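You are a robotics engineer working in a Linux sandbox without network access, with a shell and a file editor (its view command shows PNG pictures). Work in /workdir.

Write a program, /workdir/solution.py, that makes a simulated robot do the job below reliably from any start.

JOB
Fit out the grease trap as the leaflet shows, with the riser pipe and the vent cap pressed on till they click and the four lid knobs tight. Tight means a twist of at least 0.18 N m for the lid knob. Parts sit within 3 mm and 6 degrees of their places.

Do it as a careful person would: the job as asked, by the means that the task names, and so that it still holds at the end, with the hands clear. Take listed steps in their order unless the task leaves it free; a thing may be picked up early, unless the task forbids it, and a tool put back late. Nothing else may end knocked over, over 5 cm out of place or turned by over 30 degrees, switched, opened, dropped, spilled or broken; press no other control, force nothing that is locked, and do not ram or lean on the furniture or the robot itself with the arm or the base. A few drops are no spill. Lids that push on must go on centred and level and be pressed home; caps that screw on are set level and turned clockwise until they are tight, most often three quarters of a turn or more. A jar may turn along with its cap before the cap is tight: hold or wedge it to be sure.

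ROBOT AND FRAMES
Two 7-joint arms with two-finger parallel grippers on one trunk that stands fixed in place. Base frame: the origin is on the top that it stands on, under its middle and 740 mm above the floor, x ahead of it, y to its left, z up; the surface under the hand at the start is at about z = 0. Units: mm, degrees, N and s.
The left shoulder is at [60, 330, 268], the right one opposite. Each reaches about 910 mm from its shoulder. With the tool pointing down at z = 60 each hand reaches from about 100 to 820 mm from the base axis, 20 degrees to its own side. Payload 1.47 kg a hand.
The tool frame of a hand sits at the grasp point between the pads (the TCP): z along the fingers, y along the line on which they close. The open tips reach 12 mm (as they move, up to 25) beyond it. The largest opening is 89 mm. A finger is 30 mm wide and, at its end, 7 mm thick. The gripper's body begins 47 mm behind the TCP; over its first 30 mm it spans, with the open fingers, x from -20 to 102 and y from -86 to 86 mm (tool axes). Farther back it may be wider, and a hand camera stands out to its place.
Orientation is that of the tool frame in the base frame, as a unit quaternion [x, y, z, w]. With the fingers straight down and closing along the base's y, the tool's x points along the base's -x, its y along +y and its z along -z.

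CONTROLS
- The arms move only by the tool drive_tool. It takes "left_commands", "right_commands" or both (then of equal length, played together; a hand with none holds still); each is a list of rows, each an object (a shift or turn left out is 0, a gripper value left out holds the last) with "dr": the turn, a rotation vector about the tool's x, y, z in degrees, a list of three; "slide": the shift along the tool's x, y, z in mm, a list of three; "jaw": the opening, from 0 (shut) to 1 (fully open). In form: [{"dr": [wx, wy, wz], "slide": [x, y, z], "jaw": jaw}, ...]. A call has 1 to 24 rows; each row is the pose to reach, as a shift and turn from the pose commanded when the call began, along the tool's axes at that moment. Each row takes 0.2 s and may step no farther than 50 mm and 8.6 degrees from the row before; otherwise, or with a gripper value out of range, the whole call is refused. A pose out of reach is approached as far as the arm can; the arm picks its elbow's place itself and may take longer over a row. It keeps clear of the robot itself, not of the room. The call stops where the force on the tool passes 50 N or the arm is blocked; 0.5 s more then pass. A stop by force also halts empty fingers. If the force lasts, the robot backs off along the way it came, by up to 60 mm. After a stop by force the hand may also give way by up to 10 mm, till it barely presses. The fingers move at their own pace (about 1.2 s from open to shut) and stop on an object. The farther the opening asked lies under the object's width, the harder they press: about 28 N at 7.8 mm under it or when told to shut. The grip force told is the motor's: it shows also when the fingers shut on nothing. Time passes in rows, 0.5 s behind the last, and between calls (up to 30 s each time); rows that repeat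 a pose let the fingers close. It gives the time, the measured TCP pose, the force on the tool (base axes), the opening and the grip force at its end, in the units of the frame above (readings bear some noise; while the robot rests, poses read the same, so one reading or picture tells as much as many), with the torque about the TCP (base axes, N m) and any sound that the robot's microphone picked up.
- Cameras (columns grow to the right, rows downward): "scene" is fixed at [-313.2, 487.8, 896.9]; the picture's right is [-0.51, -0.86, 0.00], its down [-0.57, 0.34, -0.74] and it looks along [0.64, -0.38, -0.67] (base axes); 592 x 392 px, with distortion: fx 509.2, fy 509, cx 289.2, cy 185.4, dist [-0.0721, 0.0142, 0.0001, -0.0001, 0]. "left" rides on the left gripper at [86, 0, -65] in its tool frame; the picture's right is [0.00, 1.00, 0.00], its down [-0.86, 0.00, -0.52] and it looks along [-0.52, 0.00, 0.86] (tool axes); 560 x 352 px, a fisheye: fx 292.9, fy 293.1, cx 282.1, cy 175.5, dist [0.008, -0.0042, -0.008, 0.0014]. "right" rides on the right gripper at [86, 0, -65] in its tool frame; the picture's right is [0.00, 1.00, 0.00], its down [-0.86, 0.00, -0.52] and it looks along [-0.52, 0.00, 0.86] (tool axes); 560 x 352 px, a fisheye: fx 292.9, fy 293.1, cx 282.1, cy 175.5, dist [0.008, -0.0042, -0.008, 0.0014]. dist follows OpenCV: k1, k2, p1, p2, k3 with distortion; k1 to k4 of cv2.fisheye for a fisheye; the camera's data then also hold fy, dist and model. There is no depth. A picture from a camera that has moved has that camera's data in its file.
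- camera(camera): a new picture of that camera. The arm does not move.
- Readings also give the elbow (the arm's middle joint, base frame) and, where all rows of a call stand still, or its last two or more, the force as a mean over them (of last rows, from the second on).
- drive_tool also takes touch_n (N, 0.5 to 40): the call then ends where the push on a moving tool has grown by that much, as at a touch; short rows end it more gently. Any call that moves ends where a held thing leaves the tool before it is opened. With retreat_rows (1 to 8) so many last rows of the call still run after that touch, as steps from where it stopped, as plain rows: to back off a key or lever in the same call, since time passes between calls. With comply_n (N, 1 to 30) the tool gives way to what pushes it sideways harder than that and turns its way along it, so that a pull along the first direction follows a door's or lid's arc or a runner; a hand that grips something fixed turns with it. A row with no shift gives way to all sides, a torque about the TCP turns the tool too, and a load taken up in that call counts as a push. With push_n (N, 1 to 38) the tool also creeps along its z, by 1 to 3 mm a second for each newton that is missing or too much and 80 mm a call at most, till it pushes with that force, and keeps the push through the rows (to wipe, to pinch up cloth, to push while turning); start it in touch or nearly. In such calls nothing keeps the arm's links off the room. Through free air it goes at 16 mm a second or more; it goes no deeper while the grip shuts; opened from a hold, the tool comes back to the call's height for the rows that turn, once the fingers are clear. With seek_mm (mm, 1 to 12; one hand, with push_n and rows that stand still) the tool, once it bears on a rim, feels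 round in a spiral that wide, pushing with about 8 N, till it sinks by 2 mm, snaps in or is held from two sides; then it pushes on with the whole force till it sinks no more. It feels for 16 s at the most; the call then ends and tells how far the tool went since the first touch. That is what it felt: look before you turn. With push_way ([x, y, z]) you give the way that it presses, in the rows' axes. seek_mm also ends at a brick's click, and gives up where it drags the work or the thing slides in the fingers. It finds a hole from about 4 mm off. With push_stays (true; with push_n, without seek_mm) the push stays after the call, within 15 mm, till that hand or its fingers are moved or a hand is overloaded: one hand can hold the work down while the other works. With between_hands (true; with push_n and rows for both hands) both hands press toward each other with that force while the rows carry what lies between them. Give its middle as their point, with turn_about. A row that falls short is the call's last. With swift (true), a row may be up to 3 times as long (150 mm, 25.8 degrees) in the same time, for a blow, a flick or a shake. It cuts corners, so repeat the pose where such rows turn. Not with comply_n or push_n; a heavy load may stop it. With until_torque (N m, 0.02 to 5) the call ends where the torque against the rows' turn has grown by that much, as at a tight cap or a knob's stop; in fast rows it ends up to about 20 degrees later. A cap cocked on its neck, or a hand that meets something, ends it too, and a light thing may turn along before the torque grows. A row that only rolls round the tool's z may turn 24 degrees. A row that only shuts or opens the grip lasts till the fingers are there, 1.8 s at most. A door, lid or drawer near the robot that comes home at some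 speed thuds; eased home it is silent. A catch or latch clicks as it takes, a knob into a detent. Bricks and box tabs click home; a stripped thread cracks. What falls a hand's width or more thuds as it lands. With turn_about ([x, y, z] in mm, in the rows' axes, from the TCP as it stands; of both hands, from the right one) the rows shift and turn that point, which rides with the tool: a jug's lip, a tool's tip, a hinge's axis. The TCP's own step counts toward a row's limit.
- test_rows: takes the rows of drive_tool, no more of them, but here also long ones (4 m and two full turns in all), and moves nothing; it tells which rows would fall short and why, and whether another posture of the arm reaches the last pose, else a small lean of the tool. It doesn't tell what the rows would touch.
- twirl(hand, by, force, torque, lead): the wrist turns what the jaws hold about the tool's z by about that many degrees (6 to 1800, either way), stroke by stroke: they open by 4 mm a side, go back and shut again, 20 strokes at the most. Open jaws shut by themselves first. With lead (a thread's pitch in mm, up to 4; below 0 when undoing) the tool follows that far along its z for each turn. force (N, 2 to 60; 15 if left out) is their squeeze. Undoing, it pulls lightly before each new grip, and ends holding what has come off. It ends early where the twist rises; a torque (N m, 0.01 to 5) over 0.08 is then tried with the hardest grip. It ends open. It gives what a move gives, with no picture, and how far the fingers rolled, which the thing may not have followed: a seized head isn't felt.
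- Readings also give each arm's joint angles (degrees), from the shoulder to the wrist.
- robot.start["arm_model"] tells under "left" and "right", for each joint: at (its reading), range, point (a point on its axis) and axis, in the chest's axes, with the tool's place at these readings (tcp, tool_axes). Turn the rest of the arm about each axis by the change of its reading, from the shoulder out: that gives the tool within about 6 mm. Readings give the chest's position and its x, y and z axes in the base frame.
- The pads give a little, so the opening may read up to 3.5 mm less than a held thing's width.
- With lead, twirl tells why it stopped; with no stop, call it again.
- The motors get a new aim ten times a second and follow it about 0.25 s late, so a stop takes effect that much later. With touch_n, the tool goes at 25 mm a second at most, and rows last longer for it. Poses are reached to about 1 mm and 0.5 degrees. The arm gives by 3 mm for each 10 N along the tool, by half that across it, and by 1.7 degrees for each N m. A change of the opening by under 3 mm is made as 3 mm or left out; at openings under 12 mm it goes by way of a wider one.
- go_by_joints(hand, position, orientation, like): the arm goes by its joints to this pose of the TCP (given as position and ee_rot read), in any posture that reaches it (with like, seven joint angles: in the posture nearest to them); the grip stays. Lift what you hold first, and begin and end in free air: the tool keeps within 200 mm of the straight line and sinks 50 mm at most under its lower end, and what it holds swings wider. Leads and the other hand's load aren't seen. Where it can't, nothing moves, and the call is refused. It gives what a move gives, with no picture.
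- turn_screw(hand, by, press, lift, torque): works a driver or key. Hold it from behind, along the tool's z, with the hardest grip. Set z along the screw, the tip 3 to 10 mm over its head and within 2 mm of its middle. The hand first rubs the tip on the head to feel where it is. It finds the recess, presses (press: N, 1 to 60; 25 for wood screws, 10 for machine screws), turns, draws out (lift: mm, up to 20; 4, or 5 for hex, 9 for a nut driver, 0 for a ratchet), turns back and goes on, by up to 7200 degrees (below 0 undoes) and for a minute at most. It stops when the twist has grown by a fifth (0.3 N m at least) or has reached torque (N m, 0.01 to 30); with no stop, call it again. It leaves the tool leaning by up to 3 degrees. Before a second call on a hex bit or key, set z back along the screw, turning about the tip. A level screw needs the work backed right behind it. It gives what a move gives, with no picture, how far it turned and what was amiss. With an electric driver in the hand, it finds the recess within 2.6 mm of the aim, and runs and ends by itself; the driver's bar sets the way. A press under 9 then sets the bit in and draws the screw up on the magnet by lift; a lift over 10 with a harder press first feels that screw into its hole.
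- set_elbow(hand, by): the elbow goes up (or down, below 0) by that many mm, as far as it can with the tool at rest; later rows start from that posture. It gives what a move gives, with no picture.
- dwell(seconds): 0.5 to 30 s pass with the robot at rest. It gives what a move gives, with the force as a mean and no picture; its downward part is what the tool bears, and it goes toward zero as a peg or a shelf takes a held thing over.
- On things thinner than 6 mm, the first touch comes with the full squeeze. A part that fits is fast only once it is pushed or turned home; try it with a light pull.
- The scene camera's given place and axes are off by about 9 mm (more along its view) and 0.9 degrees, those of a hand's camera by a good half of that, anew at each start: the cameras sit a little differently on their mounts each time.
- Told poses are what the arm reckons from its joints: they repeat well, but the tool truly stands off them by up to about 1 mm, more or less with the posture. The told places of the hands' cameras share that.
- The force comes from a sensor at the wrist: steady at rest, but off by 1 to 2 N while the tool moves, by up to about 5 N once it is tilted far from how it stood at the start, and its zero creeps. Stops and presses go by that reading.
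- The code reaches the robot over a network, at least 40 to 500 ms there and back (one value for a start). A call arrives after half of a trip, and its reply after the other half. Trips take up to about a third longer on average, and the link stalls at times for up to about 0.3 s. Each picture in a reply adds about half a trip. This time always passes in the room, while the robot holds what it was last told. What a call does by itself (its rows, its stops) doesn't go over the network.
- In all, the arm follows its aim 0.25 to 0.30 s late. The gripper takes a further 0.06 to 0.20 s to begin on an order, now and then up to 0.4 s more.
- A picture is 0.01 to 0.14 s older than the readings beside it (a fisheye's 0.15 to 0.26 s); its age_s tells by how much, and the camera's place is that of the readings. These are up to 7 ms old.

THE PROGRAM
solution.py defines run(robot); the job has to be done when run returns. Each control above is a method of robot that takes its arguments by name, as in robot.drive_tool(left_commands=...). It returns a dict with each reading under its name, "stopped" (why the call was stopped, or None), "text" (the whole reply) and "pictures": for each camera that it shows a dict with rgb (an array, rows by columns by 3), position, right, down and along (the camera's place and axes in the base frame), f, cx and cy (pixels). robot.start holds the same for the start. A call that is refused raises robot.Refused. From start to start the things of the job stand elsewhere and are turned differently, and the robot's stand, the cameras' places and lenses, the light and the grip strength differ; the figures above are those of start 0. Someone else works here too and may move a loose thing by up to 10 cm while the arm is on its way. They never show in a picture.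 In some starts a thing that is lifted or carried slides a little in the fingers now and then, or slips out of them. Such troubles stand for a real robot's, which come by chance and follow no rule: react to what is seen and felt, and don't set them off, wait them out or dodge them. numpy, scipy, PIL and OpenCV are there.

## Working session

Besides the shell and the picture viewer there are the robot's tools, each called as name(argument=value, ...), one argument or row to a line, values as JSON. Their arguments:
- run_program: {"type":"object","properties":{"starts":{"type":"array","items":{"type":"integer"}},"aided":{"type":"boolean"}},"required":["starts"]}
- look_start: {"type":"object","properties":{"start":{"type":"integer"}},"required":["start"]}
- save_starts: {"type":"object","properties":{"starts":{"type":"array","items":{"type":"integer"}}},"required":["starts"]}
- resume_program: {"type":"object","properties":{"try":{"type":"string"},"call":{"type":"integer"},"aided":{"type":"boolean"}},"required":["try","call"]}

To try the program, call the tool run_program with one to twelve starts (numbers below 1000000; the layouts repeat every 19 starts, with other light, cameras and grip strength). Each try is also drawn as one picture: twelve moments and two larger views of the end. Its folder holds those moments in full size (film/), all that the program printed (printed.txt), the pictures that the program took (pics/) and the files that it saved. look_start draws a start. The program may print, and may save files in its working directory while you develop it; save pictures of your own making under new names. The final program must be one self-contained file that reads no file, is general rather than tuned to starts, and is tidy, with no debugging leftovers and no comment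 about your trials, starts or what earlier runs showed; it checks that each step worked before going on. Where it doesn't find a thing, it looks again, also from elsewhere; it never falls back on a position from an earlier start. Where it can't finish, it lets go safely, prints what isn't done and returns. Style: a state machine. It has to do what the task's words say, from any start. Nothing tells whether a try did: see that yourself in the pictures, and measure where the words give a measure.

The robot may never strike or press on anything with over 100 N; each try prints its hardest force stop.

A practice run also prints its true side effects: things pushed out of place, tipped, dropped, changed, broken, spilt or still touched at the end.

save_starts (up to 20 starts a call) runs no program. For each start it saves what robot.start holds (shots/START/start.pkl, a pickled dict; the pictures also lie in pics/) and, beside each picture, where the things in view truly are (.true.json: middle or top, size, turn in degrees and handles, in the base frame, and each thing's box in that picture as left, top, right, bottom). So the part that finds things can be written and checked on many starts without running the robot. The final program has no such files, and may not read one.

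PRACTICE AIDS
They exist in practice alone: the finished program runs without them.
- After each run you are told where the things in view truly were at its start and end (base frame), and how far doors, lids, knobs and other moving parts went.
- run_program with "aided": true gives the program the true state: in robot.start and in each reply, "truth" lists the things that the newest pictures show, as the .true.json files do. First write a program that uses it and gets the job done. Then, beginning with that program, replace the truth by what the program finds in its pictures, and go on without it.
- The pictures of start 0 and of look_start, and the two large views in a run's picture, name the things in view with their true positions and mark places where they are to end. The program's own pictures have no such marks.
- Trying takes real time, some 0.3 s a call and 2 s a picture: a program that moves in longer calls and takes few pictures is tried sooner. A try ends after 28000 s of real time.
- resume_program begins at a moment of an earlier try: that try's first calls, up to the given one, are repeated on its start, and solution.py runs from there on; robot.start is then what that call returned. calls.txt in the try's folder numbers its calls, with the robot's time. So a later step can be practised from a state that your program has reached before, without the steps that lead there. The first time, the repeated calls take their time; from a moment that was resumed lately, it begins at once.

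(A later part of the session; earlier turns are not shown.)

```bash
cd /workdir && cat cfg.txt && cat build.sh && wc -l src/*.py && cat src/m_job.py
```

```text
dict(resume=('019_start19',283),hook='h1.py')
#!/bin/bash
# build.sh extra... : core sources followed by the given files
cd /workdir; cat src/[a-y]_*.py "$@" > solution.py; python3 -c "import ast;ast.parse(open('solution.py').read())"
   91 src/a_geom.py
  156 src/b_shapes.py
  104 src/c_arm.py
  228 src/d_view.py
   80 src/e_fit.py
  159 src/f_parts.py
  166 src/g_find.py
  117 src/h_scene.py
  101 src/i_hand.py
  284 src/j_plan.py
   42 src/k_move.py
  207 src/l_eyes.py
  323 src/m_job.py
 2058 total


# ---------------------------------------------------------------------------
# The job, as a state machine
# ---------------------------------------------------------------------------

ORDER = ("riser", "inlet baffle", "outlet baffle", "basket", "lid", "knob", "cap")
TOUCH = 4.0                         # N
TIGHT, PROOF = 0.26, 0.21           # N m: the twist that knobs get, and the one that they must then withstand
MOST_SETBACKS = 8                   # for one part


class State(Enum):
    SURVEY = auto()
    CHOOSE = auto()
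    LOCATE = auto()
    PLAN = auto()
    PICK = auto()
    SET_DOWN = auto()
    INSERT = auto()
    PRESS = auto()
    SCREW = auto()
    VERIFY = auto()
    RECOVER = auto()
    FINISH = auto()
    END = auto()


class Job:
    """Each state is a method of the same name that gives the next state."""

    def __init__(self, robot):
        self.robot = robot
        self.scene = Scene()
        self.hands = [Hand(robot, name) for name in HANDS]
        self.planner = Planner(self.scene, self.hands)
        self.mover = Mover(self.planner)
        self.eyes = Eyes(self.mover)
        self.state = State.SURVEY
        self.thing = None           # the part at work
        self.transfer = None
        self.setbacks = 0
        self.tank_moved = False

    def run(self):
        while self.state is not State.END:
            trace('state', self)
            try:
                self.state = getattr(self, self.state.name.lower())()
            except (Setback, self.robot.Refused) as why:
                print(f"Setback in {self.state.name}: {why}")
                self.setbacks += 1
                self.tank_moved |= isinstance(why, TankMoved)
                self.state = State.RECOVER if self.setbacks <= MOST_SETBACKS else State.FINISH

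    def survey(self):
        self.eyes.take_stock()
        for thing in self.scene.things:
            if thing.pose is None and thing.name != "knob":
                self.eyes.search(thing)
        return State.CHOOSE

    def choose(self):
        self.setbacks = 0
        self.planner.refused.clear()
        to_do = [thing for name in ORDER for thing in self.scene.named(name) if not thing.done]
        if not to_do:
            return State.FINISH
        self.thing = min((thing for thing in to_do if thing.name == to_do[0].name), key=lambda thing: thing.pose is None)
        return State.LOCATE

    def locate(self):
        if self.thing.name == "lid":
            self.find(self.scene.tank)
        self.find(self.thing)
        return State.PLAN

    def find(self, thing):
        if not (thing.pose is not None and self.eyes.inspect(thing)) and not self.eyes.search(thing):
            raise Setback(f"the {thing.name} is nowhere to be seen")

    def plan(self):
        self.transfer = self.planner.next_transfer(self.thing)
        if self.transfer is None:
            self.planner.refused.clear()
            raise Setback(f"no hand can take the {self.thing.name} as it lies")
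        trace('plan', self.transfer)
        return State.PICK

    def pick(self):
        thing, hand, grip, reach = self.thing, self.transfer.hand, self.transfer.grip, self.transfer.pick
        self.planner.refused.append((hand, reach.above))
        self.mover.go(hand, reach.above, reach.posture)
        hand.open_to(reach.opening)
        top = apply(thing.pose, thing.model.skin)[:, 2].max()
        hover = top + 18 - apply(reach.tool, (0, 0, tip_depth(reach.opening)))[2]
        self.lower(hand, raised(reach.tool, hover))
        view = hand.look()
        stands = tilt(thing.pose) < 5 and thing.name in ROUND_PARTS
        T = self.eyes.refit(thing, [view], SLIDE if stands else PLANAR)
        if T is None:
            raise Setback(f"the {thing.name} is no longer where it was")
        tool = T @ inv(thing.pose) @ reach.tool
        self.eyes.note(thing, T, [view])
        if distance(thing, thing.pose, reach.tool @ inv(grip.tool)) > 7:
            raise Setback(f"the {thing.name} lies otherwise than planned for")
        hand.move(raised(tool, hover))
        if not hand.move(tool, 10, touch_n=TOUCH) and hand.tool[2, 3] > tool[2, 3] + 2.5:
            raise Setback(f"the hand met something above the {thing.name}")
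        hand.open_to(0)
        trace('gripped', hand, hand.opening)
        if abs(hand.opening - grip.width) > 4.5:
            hand.open_to(reach.opening)
            raise Setback(f"the fingers did not get the {thing.name} properly")
        self.planner.refused.pop()
        hand.load, hand.load_pose = thing, inv(grip.tool)
        thing.seat, thing.clicked = None, False
        if not hand.move(raised(hand.aim, 30), 8, touch_n=18):
            self.check_load(hand)
        hand.rise()
        self.check_load(hand)
        return State.SET_DOWN if self.transfer.seat is None else State.INSERT

    def lower(self, hand, goal):
        """Goes down to a pose in free air, ready to stop at a touch."""
        if not hand.move(goal, 20, touch_n=TOUCH + 2):
            self.check_load(hand)
            raise Setback(f"the {hand.name} hand was stopped on its way down: {hand.stopped}")

    def check_load(self, hand):
        """Notes the loss of a thing that has slipped out of the fingers."""
        if hand.load and hand.opening < self.transfer.grip.width - 6:
            thing, below = hand.load, hand.tool @ hand.load_pose
            thing.pose, thing.certainty = raised(below, -below[2, 3]), 0.0
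            hand.load = None
            raise Setback(f"the {thing.name} slipped out of the fingers")

    def look_at_load(self, hand):
        view = hand.look()
        self.check_load(hand)
        self.eyes.refit_load(hand, view)
        return View(view.camera, view.rgb, view.tool, view.opening, hand.load_solids)

    def let_go(self, hand, opening):
        hand.load.pose, hand.load = hand.tool @ hand.load_pose, None
        hand.open_to(opening)
        hand.move(raised(hand.aim, 30), 10)
        hand.rise()

    def set_down(self):
        hand, reach = self.transfer.hand, self.transfer.place
        self.mover.go(hand, reach.above, reach.posture)
        self.look_at_load(hand)
        tool = self.transfer.goal @ inv(hand.load_pose)
        self.lower(hand, raised(tool, 25))
        hand.move(raised(tool, -5), 2, touch_n=2.5)
        self.check_load(hand)
        trace('set down', hand, (hand.tool[2, 3] - tool[2, 3]).round(1))
        self.let_go(hand, reach.opening + 4)
        return State.LOCATE

    def insert(self):
        thing, hand, reach = self.thing, self.transfer.hand, self.transfer.place
        tank, part, clicks = self.scene.tank, thing.part, hand.clicks
        seat = self.transfer.seat @ turn(z=bearing(inv(tank.pose @ self.transfer.seat) @ self.transfer.goal))

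        def aim():
            """The tool's pose with the load in its seat, as a fresh look gives it."""
            view = self.look_at_load(hand)
            if thing.name != "lid":
                self.eyes.refit_tank([view])
            return tank.pose @ seat @ inv(hand.load_pose)

        def short():
            return hand.tool[2, 3] - tool[2, 3]

        def feel_down():
            hand.move(raised(tool, -3), 5, touch_n=TOUCH)
            self.check_load(hand)
            trace('inserted', hand, (short().round(1), hand.force))

        self.mover.go(hand, reach.above, reach.posture)
        tool = aim()
        hand.move(raised(tool, max(short(), part.entry + 12)))
        self.lower(hand, raised(tool, part.entry + 12))
        tool = aim()
        hand.move(raised(tool, part.entry + 5), 5, touch_n=TOUCH)
        feel_down()
        if short() > part.slack:
            tool = aim()
        if short() > max(part.slack, part.entry - 4):
            hand.move(raised(hand.aim, 5), 5)
            hand.move(raised(tool, part.entry + 4), 5, touch_n=TOUCH)
            feel_down()
        if short() > max(part.slack, part.entry - 4):
            hand.push_down(8, 3, seek_mm=4)
            trace('sought', hand, (short().round(1), hand.force))
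        for _ in range(2):
            if part.slack < short() < part.entry - 2:
                hand.push_down(10, 15, comply_n=3)
                trace('eased', hand, (short().round(1), hand.force))
        self.check_load(hand)
        if short() > part.slack:
            raise Setback(f"the {thing.name} did not go in")
        if thing.name == "riser":
            hand.push_down(12)
            trace('pushed', hand, short().round(1))
        thing.seat, thing.clicked = self.transfer.seat, hand.clicks > clicks
        self.let_go(hand, reach.opening)
        return self.after_seating()

    def after_seating(self):
        return {"riser": State.PRESS, "cap": State.PRESS, "knob": State.SCREW}.get(self.thing.name, State.VERIFY)

    def come_down_on(self, thing, height, openings):
        """Brings a hand to hover over a seated part; gives the hand and the pose with the tips at that height on it."""
        tank = self.scene.tank
        thing.pose = tank.pose @ thing.seat
        hand, reach = self.planner.from_above(thing, (0, 0, height), openings)
        if hand is None:
            raise Setback(f"no hand can get at the {thing.name} from above")
        self.mover.go(hand, reach.above, reach.posture)
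        hand.open_to(openings[0])
        self.lower(hand, raised(reach.tool, 2 * thing.model.middle[2] - height + thing.part.slack + 14))
        view = hand.look()
        self.eyes.refit_tank([view])
        seated = thing.pose
        fits = []
        for rise in np.arange(0, thing.part.slack + 1, 4):
            thing.pose = raised(seated, rise)
            fits.append(self.eyes.refit(thing, [view], (2, 2, 5, 0, 0, 0)))
        thing.pose = seated
        if all(T is None or np.linalg.norm(T[:2, 3] - seated[:2, 3]) > 5 for T in fits):
            thing.seat = None
            raise Setback(f"the {thing.name} is not in its place")
        tool = pose(apply(seated, (0, 0, height + tip_depth(openings[1]))), reach.tool[:3, :3])
        hand.move(raised(tool, hand.aim[2, 3] - tool[2, 3]))
        return hand, tool

    def press(self):
        thing = self.thing
        opening = 25 if thing.name == "riser" else 0
        hand, tool = self.come_down_on(thing, 2 * thing.model.middle[2], (opening, opening))
        clicks = hand.clicks
        hand.move(raised(tool, -4), 5, touch_n=TOUCH)
        trace('press touch', hand, (hand.tool[2, 3] - tool[2, 3]).round(1))
        for force in (14, 24, 32, 38, 42, 46):
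            if force <= 38:
                hand.push_down(force, 6)
            else:
                hand.drive([{"slide": [0, 0, 1.2]}] * 4)
            trace('press', hand, (force, (hand.tool[2, 3] - tool[2, 3]).round(1), hand.clicks - clicks, hand.force, hand.opening))
            thing.clicked |= hand.clicks > clicks
            if thing.clicked or hand.stopped:
                break
        hand.move(raised(hand.tool, 25), 5)
        hand.rise()
        if not thing.clicked:
            raise Setback(f"the {thing.name} did not click")
        return State.VERIFY

    def screw(self):
        thing = self.thing
        hand, tool = self.come_down_on(thing, 7, (44, 27))
        self.lower(hand, raised(tool, 3.5))
        for _ in range(4):
            hand.twirl(by=1800, force=20, torque=TIGHT, lead=1.0)
            trace('twirl', hand, (hand.stopped, (hand.tool[2, 3] - tool[2, 3]).round(1), hand.joints[6]))
            if "torque" in hand.stopped:
                break
        hand.open_to(0)
        before = hand.aim
        hand.drive([{"dr": [0, 0, 1.5 * k]} for k in range(1, 17)], until_torque=PROOF)
        trace('proof', hand, (hand.stopped[:70], hand.moment, hand.opening, rotvec(inv(before) @ hand.tool).round(1)))
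        tight = "torque" in hand.stopped
        hand.open_to(44)
        hand.move(raised(hand.aim, 30), 10)
        hand.rise()
        if not tight:
            raise Setback("the knob is not tight")
        return State.VERIFY

    def verify(self):
        thing, tank = self.thing, self.scene.tank
        self.scene.put(tank, tank.pose)
        views = self.eyes.look_at(thing)
        if thing.name != "lid":
            self.eyes.refit_tank(views)
        seated, T = thing.pose, self.eyes.refit(thing, views, FREE)
        if T is not None:
            trace('verify', thing, (apply(inv(seated) @ T, thing.model.middle) - thing.model.middle, rotvec(inv(seated) @ T), mark_evidence(thing.model, T, views, ())))
        thing.done = True
        if thing.name == "lid":
            self.scene.close_tank()
        return State.CHOOSE

    def recover(self):
        for hand in self.hands:
            self.check_load(hand)
            hand.rise()
        if self.thing is None:
            return State.SURVEY
        if self.tank_moved:
            self.find(self.scene.tank)
            self.tank_moved = False
        if any(hand.load for hand in self.hands):
            self.transfer = self.planner.onward(self.transfer, to_seat=self.setbacks % 3 != 0) or self.transfer
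            trace('plan', self.transfer)
            return State.SET_DOWN if self.transfer.seat is None else State.INSERT
        return State.LOCATE if self.thing.seat is None else self.after_seating()

    def finish(self):
        for hand in self.hands:
            try:
                if hand.load:
                    self.transfer = self.planner.onward(self.transfer, to_seat=False) or self.transfer
                    self.set_down()
                self.mover.park(hand)
            except (Setback, self.robot.Refused) as why:
                print(why)
        undone = [thing.name for name in ORDER for thing in self.scene.named(name) if not thing.done]
        print("Not done: " + ", ".join(undone) if undone else "The grease trap is fitted out.")
        return State.END
```

```bash
cd /workdir && cat src/h_scene.py src/i_hand.py src/j_plan.py src/k_move.py
```

```text
# ---------------------------------------------------------------------------
# What is known of the table
# ---------------------------------------------------------------------------

BOARD_TOP = 8.0
STAND = ([cylinder(radius, z, 60, y) for y in (-330, 330) for radius, z in ((50, (0, 330)), (64, (0, 12)))]
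         + [cylinder(48, (0, 85)), box((-100, 75), 30, (80, 110)), cylinder(17, (0, 900), -42)])
STOCK = {"tank": 1, "lid": 1, "leaflet": 1, "inlet baffle": 1, "outlet baffle": 1, "basket": 1, "riser": 1, "knob": 4, "cap": 1}


@dataclass(eq=False)
class Thing:
    model: Model
    pose: np.ndarray = None         # None while its place isn't known
    seat: np.ndarray = None         # its pose in the tank's frame, once it is in its place
    done: bool = False
    certainty: float = 0.0          # the evidence that it lies that way round and not the other
    clicked: bool = False

    @property
    def name(self):
        return self.model.name

    @property
    def part(self):
        return PARTS[self.name]

    @property
    def centre(self):
        return apply(self.pose, self.model.middle)

    @property
    def solids(self):
        return moved(self.model.solids, self.pose)


def patches(mask, least_area, top):
    """Boxes of the given height over the larger patches of an overhead mask."""
    labels, count = ndimage.label(ndimage.binary_opening(mask, iterations=2))
    grid, found = plane_grid(0, CELL), []
    for label in range(1, count + 1):
        cells = grid[labels == label][:, :2]
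        if len(cells) * CELL ** 2 > least_area:
            (x, y), (length, width), yaw = cv2.minAreaRect(cells.astype(np.float32))
            found.append(box(length / 2 + CELL / 2, width / 2 + CELL / 2, (0, top)).moved(flat(x, y, 0, yaw)))
    return found


class Scene:
    def __init__(self):
        self.things = [Thing(MODELS[name]) for name, count in STOCK.items() for _ in range(count)]
        self.tank = self.things[0]
        self.boards, self.racks = [], []
        self.clutter = [box((-60, 720), 960, (0, 135)), box((470, 720), 960, (0, 275))]     # until the table is surveyed
        self.table = self.bare = np.zeros(plane_grid(0, CELL).shape[:2], bool)

    def named(self, name):
        return [thing for thing in self.things if thing.name == name]

    def solids(self, without=()):
        known = [thing for thing in self.things if thing.pose is not None and thing not in without]
        return STAND + self.racks + [solid for thing in known for solid in thing.solids]

    def obstacles(self, without=()):
        return self.solids(without) + self.clutter

    def ground(self, point):
        on_board = any(board.distance(np.r_[point[:2], 1]) < 0 for board in self.boards)
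        return BOARD_TOP if on_board else 0.0

    def close_tank(self):
        """From here on the tank, its lid and what is under the lid count as one thing."""
        self.tank.model = MODELS["closed tank"]
        self.things = [thing for thing in self.things if thing.seat is None]

    def put(self, thing, T):
        """Notes a thing's pose; what sits in the tank goes with the tank."""
        thing.pose = T
        for other in self.things if thing is self.tank else ():
            if other.seat is not None:
                other.pose = T @ other.seat

    def free_seats(self, thing):
        taken = [other.seat[:2, 3] for other in self.named(thing.name) if other.seat is not None and other is not thing]
        return [seat for seat in thing.part.seats if all(np.linalg.norm(seat[:2, 3] - xy) > 20 for xy in taken)]

    def map_table(self, views):
        """Finds the table's extent, its bare wood, the green boards and any cloth on it."""
        masks = [view.clear_pixels(STAND) for view in views]
        grid = plane_grid(0, CELL)
        share, seen = overhead(views, masks, ["wood", "green", "orange"], 0)
        evidence = (share - 0.45) * seen
        across = best_run(evidence[(grid[:, 0, 0] > -30) & (grid[:, 0, 0] < 220)].sum(axis=0))
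        self.table = np.zeros(share.shape, bool)
        self.table[best_run(evidence[:, across].sum(axis=1)), across] = True
        shares = {colour: cv2.blur(overhead(views, masks, [colour], z)[0], (3, 3)) * self.table
                  for colour, z in (("wood", 0), ("green", BOARD_TOP), ("orange", 30))}
        self.bare = shares["wood"] > 0.35
        self.boards = patches(shares["green"] > 0.4, 3000, BOARD_TOP)
        self.clutter = patches(shares["orange"] > 0.4, 2500, 90)

    def free_spots(self, thing, count=14):
        """Places on bare wood with room around the thing, the roomiest and nearest first."""
        grid = plane_grid(0, CELL)[::4, ::4]
        room = (ndimage.distance_transform_edt(self.bare) * CELL)[::4, ::4] + 30
        for solid in self.obstacles([thing]) + self.boards:
            room = np.minimum(room, np.min([solid.distance(grid + z * UP) for z in (4, 60, 115)], axis=0))
        size = np.linalg.norm(thing.model.skin[:, :2], axis=1).max()
        worth = np.minimum(room - size, 90) - 0.08 * np.linalg.norm(grid - thing.centre, axis=-1)
        worth[(room < size + 25) | (ndimage.distance_transform_edt(self.table)[::4, ::4] * CELL < size + 70)] = -np.inf
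        spots = []
        while len(spots) < count and np.isfinite(worth.max()):
            spots.append(grid[np.unravel_index(worth.argmax(), worth.shape)])
            worth[np.linalg.norm(grid - spots[-1], axis=-1) < 70] = -np.inf
        return spots


# ---------------------------------------------------------------------------
# Driving one hand
# ---------------------------------------------------------------------------

class Setback(Exception):
    """A step went wrong in a way that a fresh look and a new plan may mend."""


class TankMoved(Setback):
    """The tank has to be found anew."""


class Hand:
    def __init__(self, robot, name):
        self.robot, self.name = robot, name
        self.arm = Arm(robot.start, name)
        self.camera = Camera(robot.start["pictures"][name])
        self.parked = False
        self.load = None            # the thing in the fingers
        self.load_pose = None       # its pose in the tool's frame
        self.clicks = 0             # how many clicks its calls have heard
        self.read(robot.start)
        self.aim = self.tool        # the pose last commanded, from which rows count
        self.arrival = self.tool    # the pose in free air from which it went down

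    def read(self, reply):
        def reading(key):
            return np.array(reply[f"{self.name}_{key}"], float)

        self.tool = pose(reading("position"), Rotation.from_quat(reading("ee_rot")).as_matrix())
        self.joints, self.opening = reading("joint angles"), float(reading("opening"))
        self.force, self.moment = reading("ft_force"), reading("moment")
        self.stopped = reply.get("stopped") or ""
        self.clicks += any(sound in str(reply.get("heard")) for sound in ("snap", "click"))

    @property
    def load_solids(self):
        return moved(self.load.model.solids, self.load_pose) if self.load else []

    def skin(self, step):
        return hand_skin(self.opening, step, (self.load.model, self.load_pose) if self.load else None)

    def drive(self, rows, **options):
        self.read(self.robot.drive_tool(**{f"{self.name}_commands": rows}, **options))
        if self.stopped or "push_n" in options:
            self.aim = self.tool
        else:
            self.aim = self.aim @ twist([*rows[-1].get("slide", (0, 0, 0)), *rows[-1].get("dr", (0, 0, 0))])

    def move(self, goal, step=35.0, **options):
        """Goes straight to goal; tells whether it got there."""
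        for _ in range(2):
            start = self.aim
            slide, dr = (inv(start) @ goal)[:3, 3], rotvec(inv(start) @ goal)
            count = int(np.clip(np.ceil(max(np.linalg.norm(slide) / step, np.linalg.norm(dr) / 6)), 1, 24))
            self.drive([{"slide": list(slide * k / count), "dr": list(dr * k / count)} for k in range(1, count + 1)], **options)
            if self.stopped:
                share = np.clip((inv(start) @ self.tool)[:3, 3] @ slide / (slide @ slide + 1e-9), 0, 1)
                on_line = start @ twist(share * np.r_[slide, dr])
                self.aim = on_line if self.is_at(on_line) else self.tool
                return False
            if self.is_at(goal):
                return True
            self.aim = self.tool
        self.stopped = "the pose is out of reach"
        return False

    def is_at(self, T):
        return np.linalg.norm(self.tool[:3, 3] - T[:3, 3]) < 2.5

    def push_down(self, force, rows=5, **options):
        self.drive([{}] * rows, push_n=force, push_way=list(-self.aim[2, :3]), **options)

    def swing(self, goal, posture):
        self.read(self.robot.go_by_joints(hand=self.name, position=list(goal[:3, 3]), like=list(posture),
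                                          orientation=list(Rotation.from_matrix(goal[:3, :3]).as_quat())))
        self.aim = self.arrival = self.tool if self.stopped else goal

    def rise(self):
        """Goes straight up to the height at which it arrived."""
        height = self.arrival[2, 3] - self.aim[2, 3]
        if height > 3 and not self.move(raised(self.aim, height)):
            raise Setback(f"the {self.name} hand was stopped on its way up: {self.stopped}")

    def twirl(self, **options):
        self.read(self.robot.twirl(hand=self.name, **options))
        self.aim = self.tool

    def open_to(self, opening):
        if abs(opening - self.opening) > 1.5 or opening == 0:
            self.drive([{"jaw": float(np.clip(opening / FULL_OPENING, 0, 1))}])

    def rest(self):
        self.read(self.robot.dwell(seconds=0.5))

    def look(self):
        self.rest()
        rgb = self.robot.camera(camera=self.name)["pictures"][self.name]["rgb"]
        return View(self.camera, rgb, self.tool, self.opening, self.load_solids)


# ---------------------------------------------------------------------------
# Planning: grips, vantage points and routes that keep clear
# ---------------------------------------------------------------------------

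CRUISE = (185.0, 160.0, 142.0)      # heights at which the hand's or its load's lowest point travels
LINK_RADIUS = 56.0
LEAST_GAP = 2.5
MOST_STRAIN = 6.5
# The room that the robot keeps free around its own stand.
KEPT_FREE = [cylinder(64, (0, 230), 60, y) for y in (-330, 330)] + [cylinder(63, (0, 100)), box((-115, 90), 45, (65, 125))]


@lru_cache(maxsize=None)
def gripper_skin(opening, step):
    return skin(fingers(opening) + PALM, step)


def hand_skin(opening, step, load=None):
    """Points on the gripper and on its load, a pair of a model and its pose in the tool's frame."""
    points = gripper_skin(round(opening), step)
    return points if load is None else np.vstack([points, apply(load[1], load[0].skin)])


def lowest(tool, points):
    return (points @ tool[2, :3]).min() + tool[2, 3]


def forearm(joint_points):
    """Points along the arm from the elbow to the flange."""
    elbow, wrist, flange = (joint_points[..., k, :] for k in (3, 4, 6))
    return np.concatenate([np.linspace(elbow, wrist, 7), np.linspace(wrist, flange, 4)])


@dataclass
class Reach:
    """A tool pose near the work, with the pose straight above it at which the hand arrives."""
    tool: np.ndarray
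    above: np.ndarray
    posture: np.ndarray
    opening: float
    cost: float


@dataclass
class Transfer:
    hand: "Hand"
    grip: Grip
    pick: Reach
    place: Reach
    seat: np.ndarray = None         # None where the part is only set down, to be taken anew

    @property
    def goal(self):
        return self.place.tool @ inv(self.grip.tool)

    @property
    def cost(self):
        return self.grip.cost + self.pick.cost + self.place.cost + 0.5 * self.hand.parked


class Planner:
    def __init__(self, scene, hands):
        self.scene, self.hands = scene, hands
        self.refused = []           # pairs of a hand and a pose that it would not go to

    def obstacles(self, hand, without=(), idle_parked=True):
        other, = (other for other in self.hands if other is not hand)
        q = REST if idle_parked else other.joints
        tool, points, _ = (values[0] for values in other.arm.forward(q))
        links = [rod(points[a], points[b], LINK_RADIUS + 12) for a, b in ((0, 3), (3, 4))]
        links += [rod(points[4], apply(tool, (0, 0, 25)), 110), cylinder(LINK_RADIUS + 12, (170, 420), *points[0, :2])]
        return self.scene.obstacles(without) + KEPT_FREE + links

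    def was_refused(self, hand, T):
        return any(who is hand and np.linalg.norm(T[:3, 3] - other[:3, 3]) < 50 and np.linalg.norm(rotvec(inv(T) @ other)) < 35
                   for who, other in self.refused)

    def posture(self, hand, q, poses, obstacles):
        """The posture in which the arm ends when it goes from q through the poses, and the strain on the way."""
        path = [q]
        for T in poses:
            (q,), (reached,) = hand.arm.solve(T, q)
            if not reached or not hand.arm.allowed(q):
                return None, np.inf
            path.append(q)
        links = forearm(hand.arm.forward(np.array(path))[1])
        if min(clearance(links, obstacles, 99), links[..., 2].min()) < LINK_RADIUS + 8:
            return None, np.inf
        return q, max(hand.arm.strain(step) for step in path)

    def gap(self, tool, openings, obstacles):
        """The gripper's least distance from the obstacles on its way straight down to tool."""
        points = apply(tool, np.vstack([hand_skin(opening, 8) for opening in openings]))
        is_tip = (points - tool[:3, 3]) @ tool[:3, 2] > -20
        tips, body = (min(part[:, 2].min(), clearance(part, self.scene.boards, 30)) for part in (points[is_tip], points[~is_tip]))
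        gap = min(clearance(points, obstacles, 20), 3 * tips - 1.5, body - 4)
        if gap > 0:
            coarse = apply(tool, hand_skin(openings[0], 16))
            gap = clearance(np.array([coarse + z * UP for z in (25, 55, 95, 140)]), obstacles, gap)
        return gap

    def best_reach(self, hand, tools, openings, obstacles, load=None):
        """The easiest of the tool poses to come straight down to, or None.

        openings lists the choices, the best first, as pairs of the opening on the way and the one that holds."""
        options = []
        for tool in tools:
            wrist = apply(tool, (0, 0, -246)) - hand.arm.shoulder
            if tool[2, 2] > 0.1 or abs(tool[2, 1]) > 0.3 or np.linalg.norm(wrist) > 730:
                continue
            for rank, choice in enumerate(openings):
                gap = self.gap(tool, choice, obstacles)
                if gap > LEAST_GAP:
                    twisted = abs(wrap(bearing(tool) - heading(wrist)))
                    options.append((2 * rank + 14 / gap + 8 * abs(tool[2, 1]), twisted / 200, tool, choice))
                    break
        found = []
        for cost, twisted, tool, choice in sorted(options, key=lambda option: option[0] + option[1]):
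            if len(found) > 5 or any(reach.cost < cost + twisted + 0.3 for reach in found):
                break
            bottom = lowest(tool, hand_skin(choice[1], 16, load))
            heights = [raised(tool, max(cruise - bottom, 45)) for cruise in CRUISE]
            for low in hand.arm.postures(tool)[:3]:
                for level, above in enumerate(heights):
                    posture, strain = self.posture(hand, low, [above], obstacles)
                    if strain < MOST_STRAIN and not self.was_refused(hand, above):
                        found.append(Reach(tool, above, posture, choice[0], cost + twisted + strain + level))
                        break
        return min(found, key=lambda reach: reach.cost, default=None)

    def hold(self, hand, thing, grip, poses, margins):
        """The best reach that holds the thing by grip at one of the poses, or None."""
        count = thing.part.symmetry
        tools = [levelled(thing, T) @ turn(z=360 * k / count) @ grip.tool for T in poses for k in range(count)]
        return self.best_reach(hand, tools, [(grip.width + margin, grip.width) for margin in margins],
                               self.obstacles(hand, [thing]), (thing.model, inv(grip.tool)))

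    def transfer(self, thing, start, goals, leans=180, picks=None):
        """The easiest way for one hand to bring the thing from start to one of the goals, or None."""
        picks = {} if picks is None else picks
        best = None
        for grip in sorted(thing.part.grips, key=lambda grip: grip.cost):
            if abs(grip.lean) > leans or (best and best.cost < grip.cost + 2.5):
                break
            if not any(abs(wrap(tilt(goal) + sign * grip.lean)) <= 95 for goal in goals for sign in (-1, 1)):
                continue
            for hand in self.hands:
                if (hand, grip) not in picks:
                    picks[hand, grip] = self.hold(hand, thing, grip, [start], (19, 9))
                place = picks[hand, grip] and self.hold(hand, thing, grip, goals, (11, 7))
                if place:
                    option = Transfer(hand, grip, picks[hand, grip], place)
                    best = option if best is None or option.cost < best.cost else best
        return best

    def seat_poses(self, thing):
        return [self.scene.tank.pose @ raised(seat, thing.part.slack / 2) for seat in self.scene.free_seats(thing)]

    def seated(self, thing, plan):
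        """The plan with the seat noted that it leads to."""
        goal = apply(inv(self.scene.tank.pose), plan.goal[:3, 3])
        return replace(plan, seat=min(thing.part.seats, key=lambda seat: np.linalg.norm(seat[:3, 3] - goal)))

    def onward(self, plan, to_seat):
        """The plan made anew for the load as it now sits in the fingers: to a seat, or else to a free spot."""
        hand, thing = plan.hand, plan.hand.load
        grip = replace(plan.grip, tool=inv(hand.load_pose))
        place = to_seat and self.hold(hand, thing, grip, self.seat_poses(thing), (11, 7))
        if place:
            return self.seated(thing, replace(plan, grip=grip, place=place))
        taken = plan.pick.tool @ inv(plan.grip.tool)
        spots = [pose(spot) for spot in self.scene.free_spots(thing)]
        yaws = [0] if thing.part.symmetry == ROUND else [0, 45, 90, 135]
        for goals in ([spot @ turn(z=yaw) for spot in spots[:6] for yaw in yaws], [taken]):
            place = self.hold(hand, thing, grip, goals, (11, 7))
            if place:
                return replace(plan, grip=grip, place=place, seat=None)
        return None

    def next_transfer(self, thing):
        """A transfer to the thing's seat, or else to a free spot from which it can go on."""
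        seats, picks = self.seat_poses(thing), {}
        leans = 15 if thing.name == "riser" else 90
        plan = self.transfer(thing, thing.pose, seats, leans, picks)
        if plan:
            return self.seated(thing, plan)
        spots = [pose(spot) for spot in self.scene.free_spots(thing)]
        yaws = [0] if thing.part.symmetry == ROUND else [0, 45, 90, 135]
        plans = []
        for spot, yaw in itertools.product(spots, yaws):
            standing = spot @ turn(z=yaw)
            plan = self.transfer(thing, thing.pose, [standing], picks=picks)
            if plan and self.transfer(thing, standing, seats, leans):
                plans.append(plan)
            if len(plans) == 3:
                break
        if plans:
            return min(plans, key=lambda plan: plan.cost)
        radius = thing.model.skin[:, 0].max()
        for spot, yaw in itertools.product(spots if thing.part.symmetry == ROUND else [], range(0, 360, 90)):
            lying = spot @ turn(z=yaw) @ on_side(2 * thing.model.middle[2], radius)
            plan = self.transfer(thing, thing.pose, [lying], picks=picks)
            if plan and (self.transfer(thing, lying, seats, leans) or self.transfer(thing, lying, [spot])):
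                return plan
        return None

    def from_above(self, thing, point, openings):
        """A hand and a reach that bring the finger tips straight down on a point of a seated thing."""
        tip = apply(thing.pose, point) + tip_depth(openings[1]) * UP
        tools = [tool_pose(tip, bearing(self.scene.tank.pose) + yaw) for yaw in range(0, 360, 15)]
        options = [(hand, self.best_reach(hand, tools, [openings], self.obstacles(hand, [thing]))) for hand in self.hands]
        return min((option for option in options if option[1]), default=(None, None),
                   key=lambda option: option[1].cost + 1.5 * option[0].parked)

    def vantages(self, thing, hands, count, farther=0.0):
        """One of the hands, and poses for it with their postures, that show the thing well from several sides."""
        size = np.linalg.norm(thing.model.skin - thing.model.middle, axis=1).max()
        others, choices = self.scene.solids([thing]), []
        for hand in hands:
            points, obstacles = hand.skin(16), self.obstacles(hand)
            options = []
            for yaw, pitch in itertools.product(range(0, 360, 30), (0, 18, -18)):
                tool = tool_pose((0, 0, 0), yaw, pitch)
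                eye = tool @ hand.camera.mount
                way = eye[:3, :3] @ unit((0, -0.12, 1))
                needed = (CRUISE[-1] + 8 - lowest(tool, points) + eye[2, 3] - thing.centre[2]) / -way[2]
                tool[:3, 3] = thing.centre - way * (max(needed, 130 + 1.1 * size) + farther) - eye[:3, 3]
                if np.linalg.norm(apply(tool, (0, 0, -246)) - hand.arm.shoulder) < 720 and not self.was_refused(hand, tool):
                    view = View(hand.camera, None, tool, hand.opening)
                    worth = view_worth(thing.model, thing.pose, view, others)
                    options.append((worth * (1 if pitch == 0 else 0.8), tool, view.eye[:3, 3]))
            chosen = []
            for worth, tool, eye in sorted(options, key=lambda option: -option[0]):
                if worth == 0 or len(chosen) == count:
                    break
                if all(angle_between(eye - thing.centre, other[3] - thing.centre) > 33 for other in chosen):
                    if clearance(apply(tool, points), obstacles, 30) > 25:
                        chosen += [(worth, tool, q, eye) for q in hand.arm.postures(tool)[:1]
                                   if self.posture(hand, q, [], obstacles)[1] < 2.5]
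            choices.append((sum(option[0] for option in chosen) * (0.8 if hand.parked else 1), hand, chosen))
        _, hand, chosen = max(choices, key=lambda choice: choice[0])
        return hand, [option[1:3] for option in chosen]

    def routes(self, hand, goal):
        """Lists of postures that lead to the posture goal with the arm, the hand and its load clear."""
        obstacles = self.obstacles(hand, [hand.load], idle_parked=False)
        points = hand.skin(24)

        def room(postures):
            tools, joints, _ = hand.arm.forward(postures)
            least = clearance(forearm(joints), obstacles, LINK_RADIUS + 30) - LINK_RADIUS
            for tool in tools:
                least = min(clearance(apply(tool, points), obstacles, least), lowest(tool, points) - CRUISE[-1] + 30)
            return least

        def is_clear(a, b):
            return room(np.linspace(a, b, int(np.abs(b - a).max() / 3) + 2)) > needed

        start = hand.joints
        needed = min(22, room([start]) - 4, room([goal]) - 4)
        if is_clear(start, goal):
            yield [goal]
        vias = sorted(hand.arm.waypoints(start, goal), key=lambda q: np.abs(q - start).sum() + np.abs(q - goal).sum())
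        vias = [q for q in vias if room([q]) > needed][:30]
        onward = []
        for via in vias:
            if is_clear(via, goal):
                if is_clear(start, via):
                    yield [via, goal]
                onward.append(via)
        for first in (via for via in vias if is_clear(start, via)):
            for second in onward:
                if is_clear(first, second):
                    yield [first, second, goal]


def levelled(thing, T):
    """A round thing's pose, rolled about its axis so that its y is level."""
    if thing.part.symmetry != ROUND or abs(T[2, 2]) > 0.999:
        return T
    y = unit(np.cross(UP, T[:3, 2]))
    return pose(T[:3, 3], np.column_stack([np.cross(y, T[:3, 2]), y, T[:3, 2]]))


class Mover:
    """Takes the hands through free air; only one is out at a time."""

    def __init__(self, planner):
        self.planner, self.hands = planner, planner.hands

    def go(self, hand, goal, posture):
        for other in self.hands:
            if other is not hand:
                self.park(other)
        hand.parked = False
        self.travel(hand, goal, posture)

    def park(self, hand):
        if not hand.parked:
            self.travel(hand, hand.arm.rest_pose, REST)
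            hand.parked = True

    def travel(self, hand, goal, posture):
        """Goes by the joints, and by another route where the robot refuses one."""
        hand.rise()
        for attempt in range(3):
            route = next(itertools.islice(self.planner.routes(hand, posture), attempt, None), None)
            if route and self.follow(hand, route, goal):
                return
        self.planner.refused.append((hand, goal))
        raise Setback(f"there is no clear way for the {hand.name} hand")

    @staticmethod
    def follow(hand, route, goal):
        legs = [q for a, b in zip([hand.joints, *route], route) for q in hand.arm.legs(a, b)]
        for q in legs:
            try:
                hand.swing(goal if q is legs[-1] else hand.arm.forward(q)[0][0], q)
            except hand.robot.Refused:
                trace('refused', hand, (hand.joints.round(), np.round(q)))
                return False
            if hand.stopped:
                raise Setback(f"the {hand.name} hand was stopped on its way: {hand.stopped}")
        return True
```

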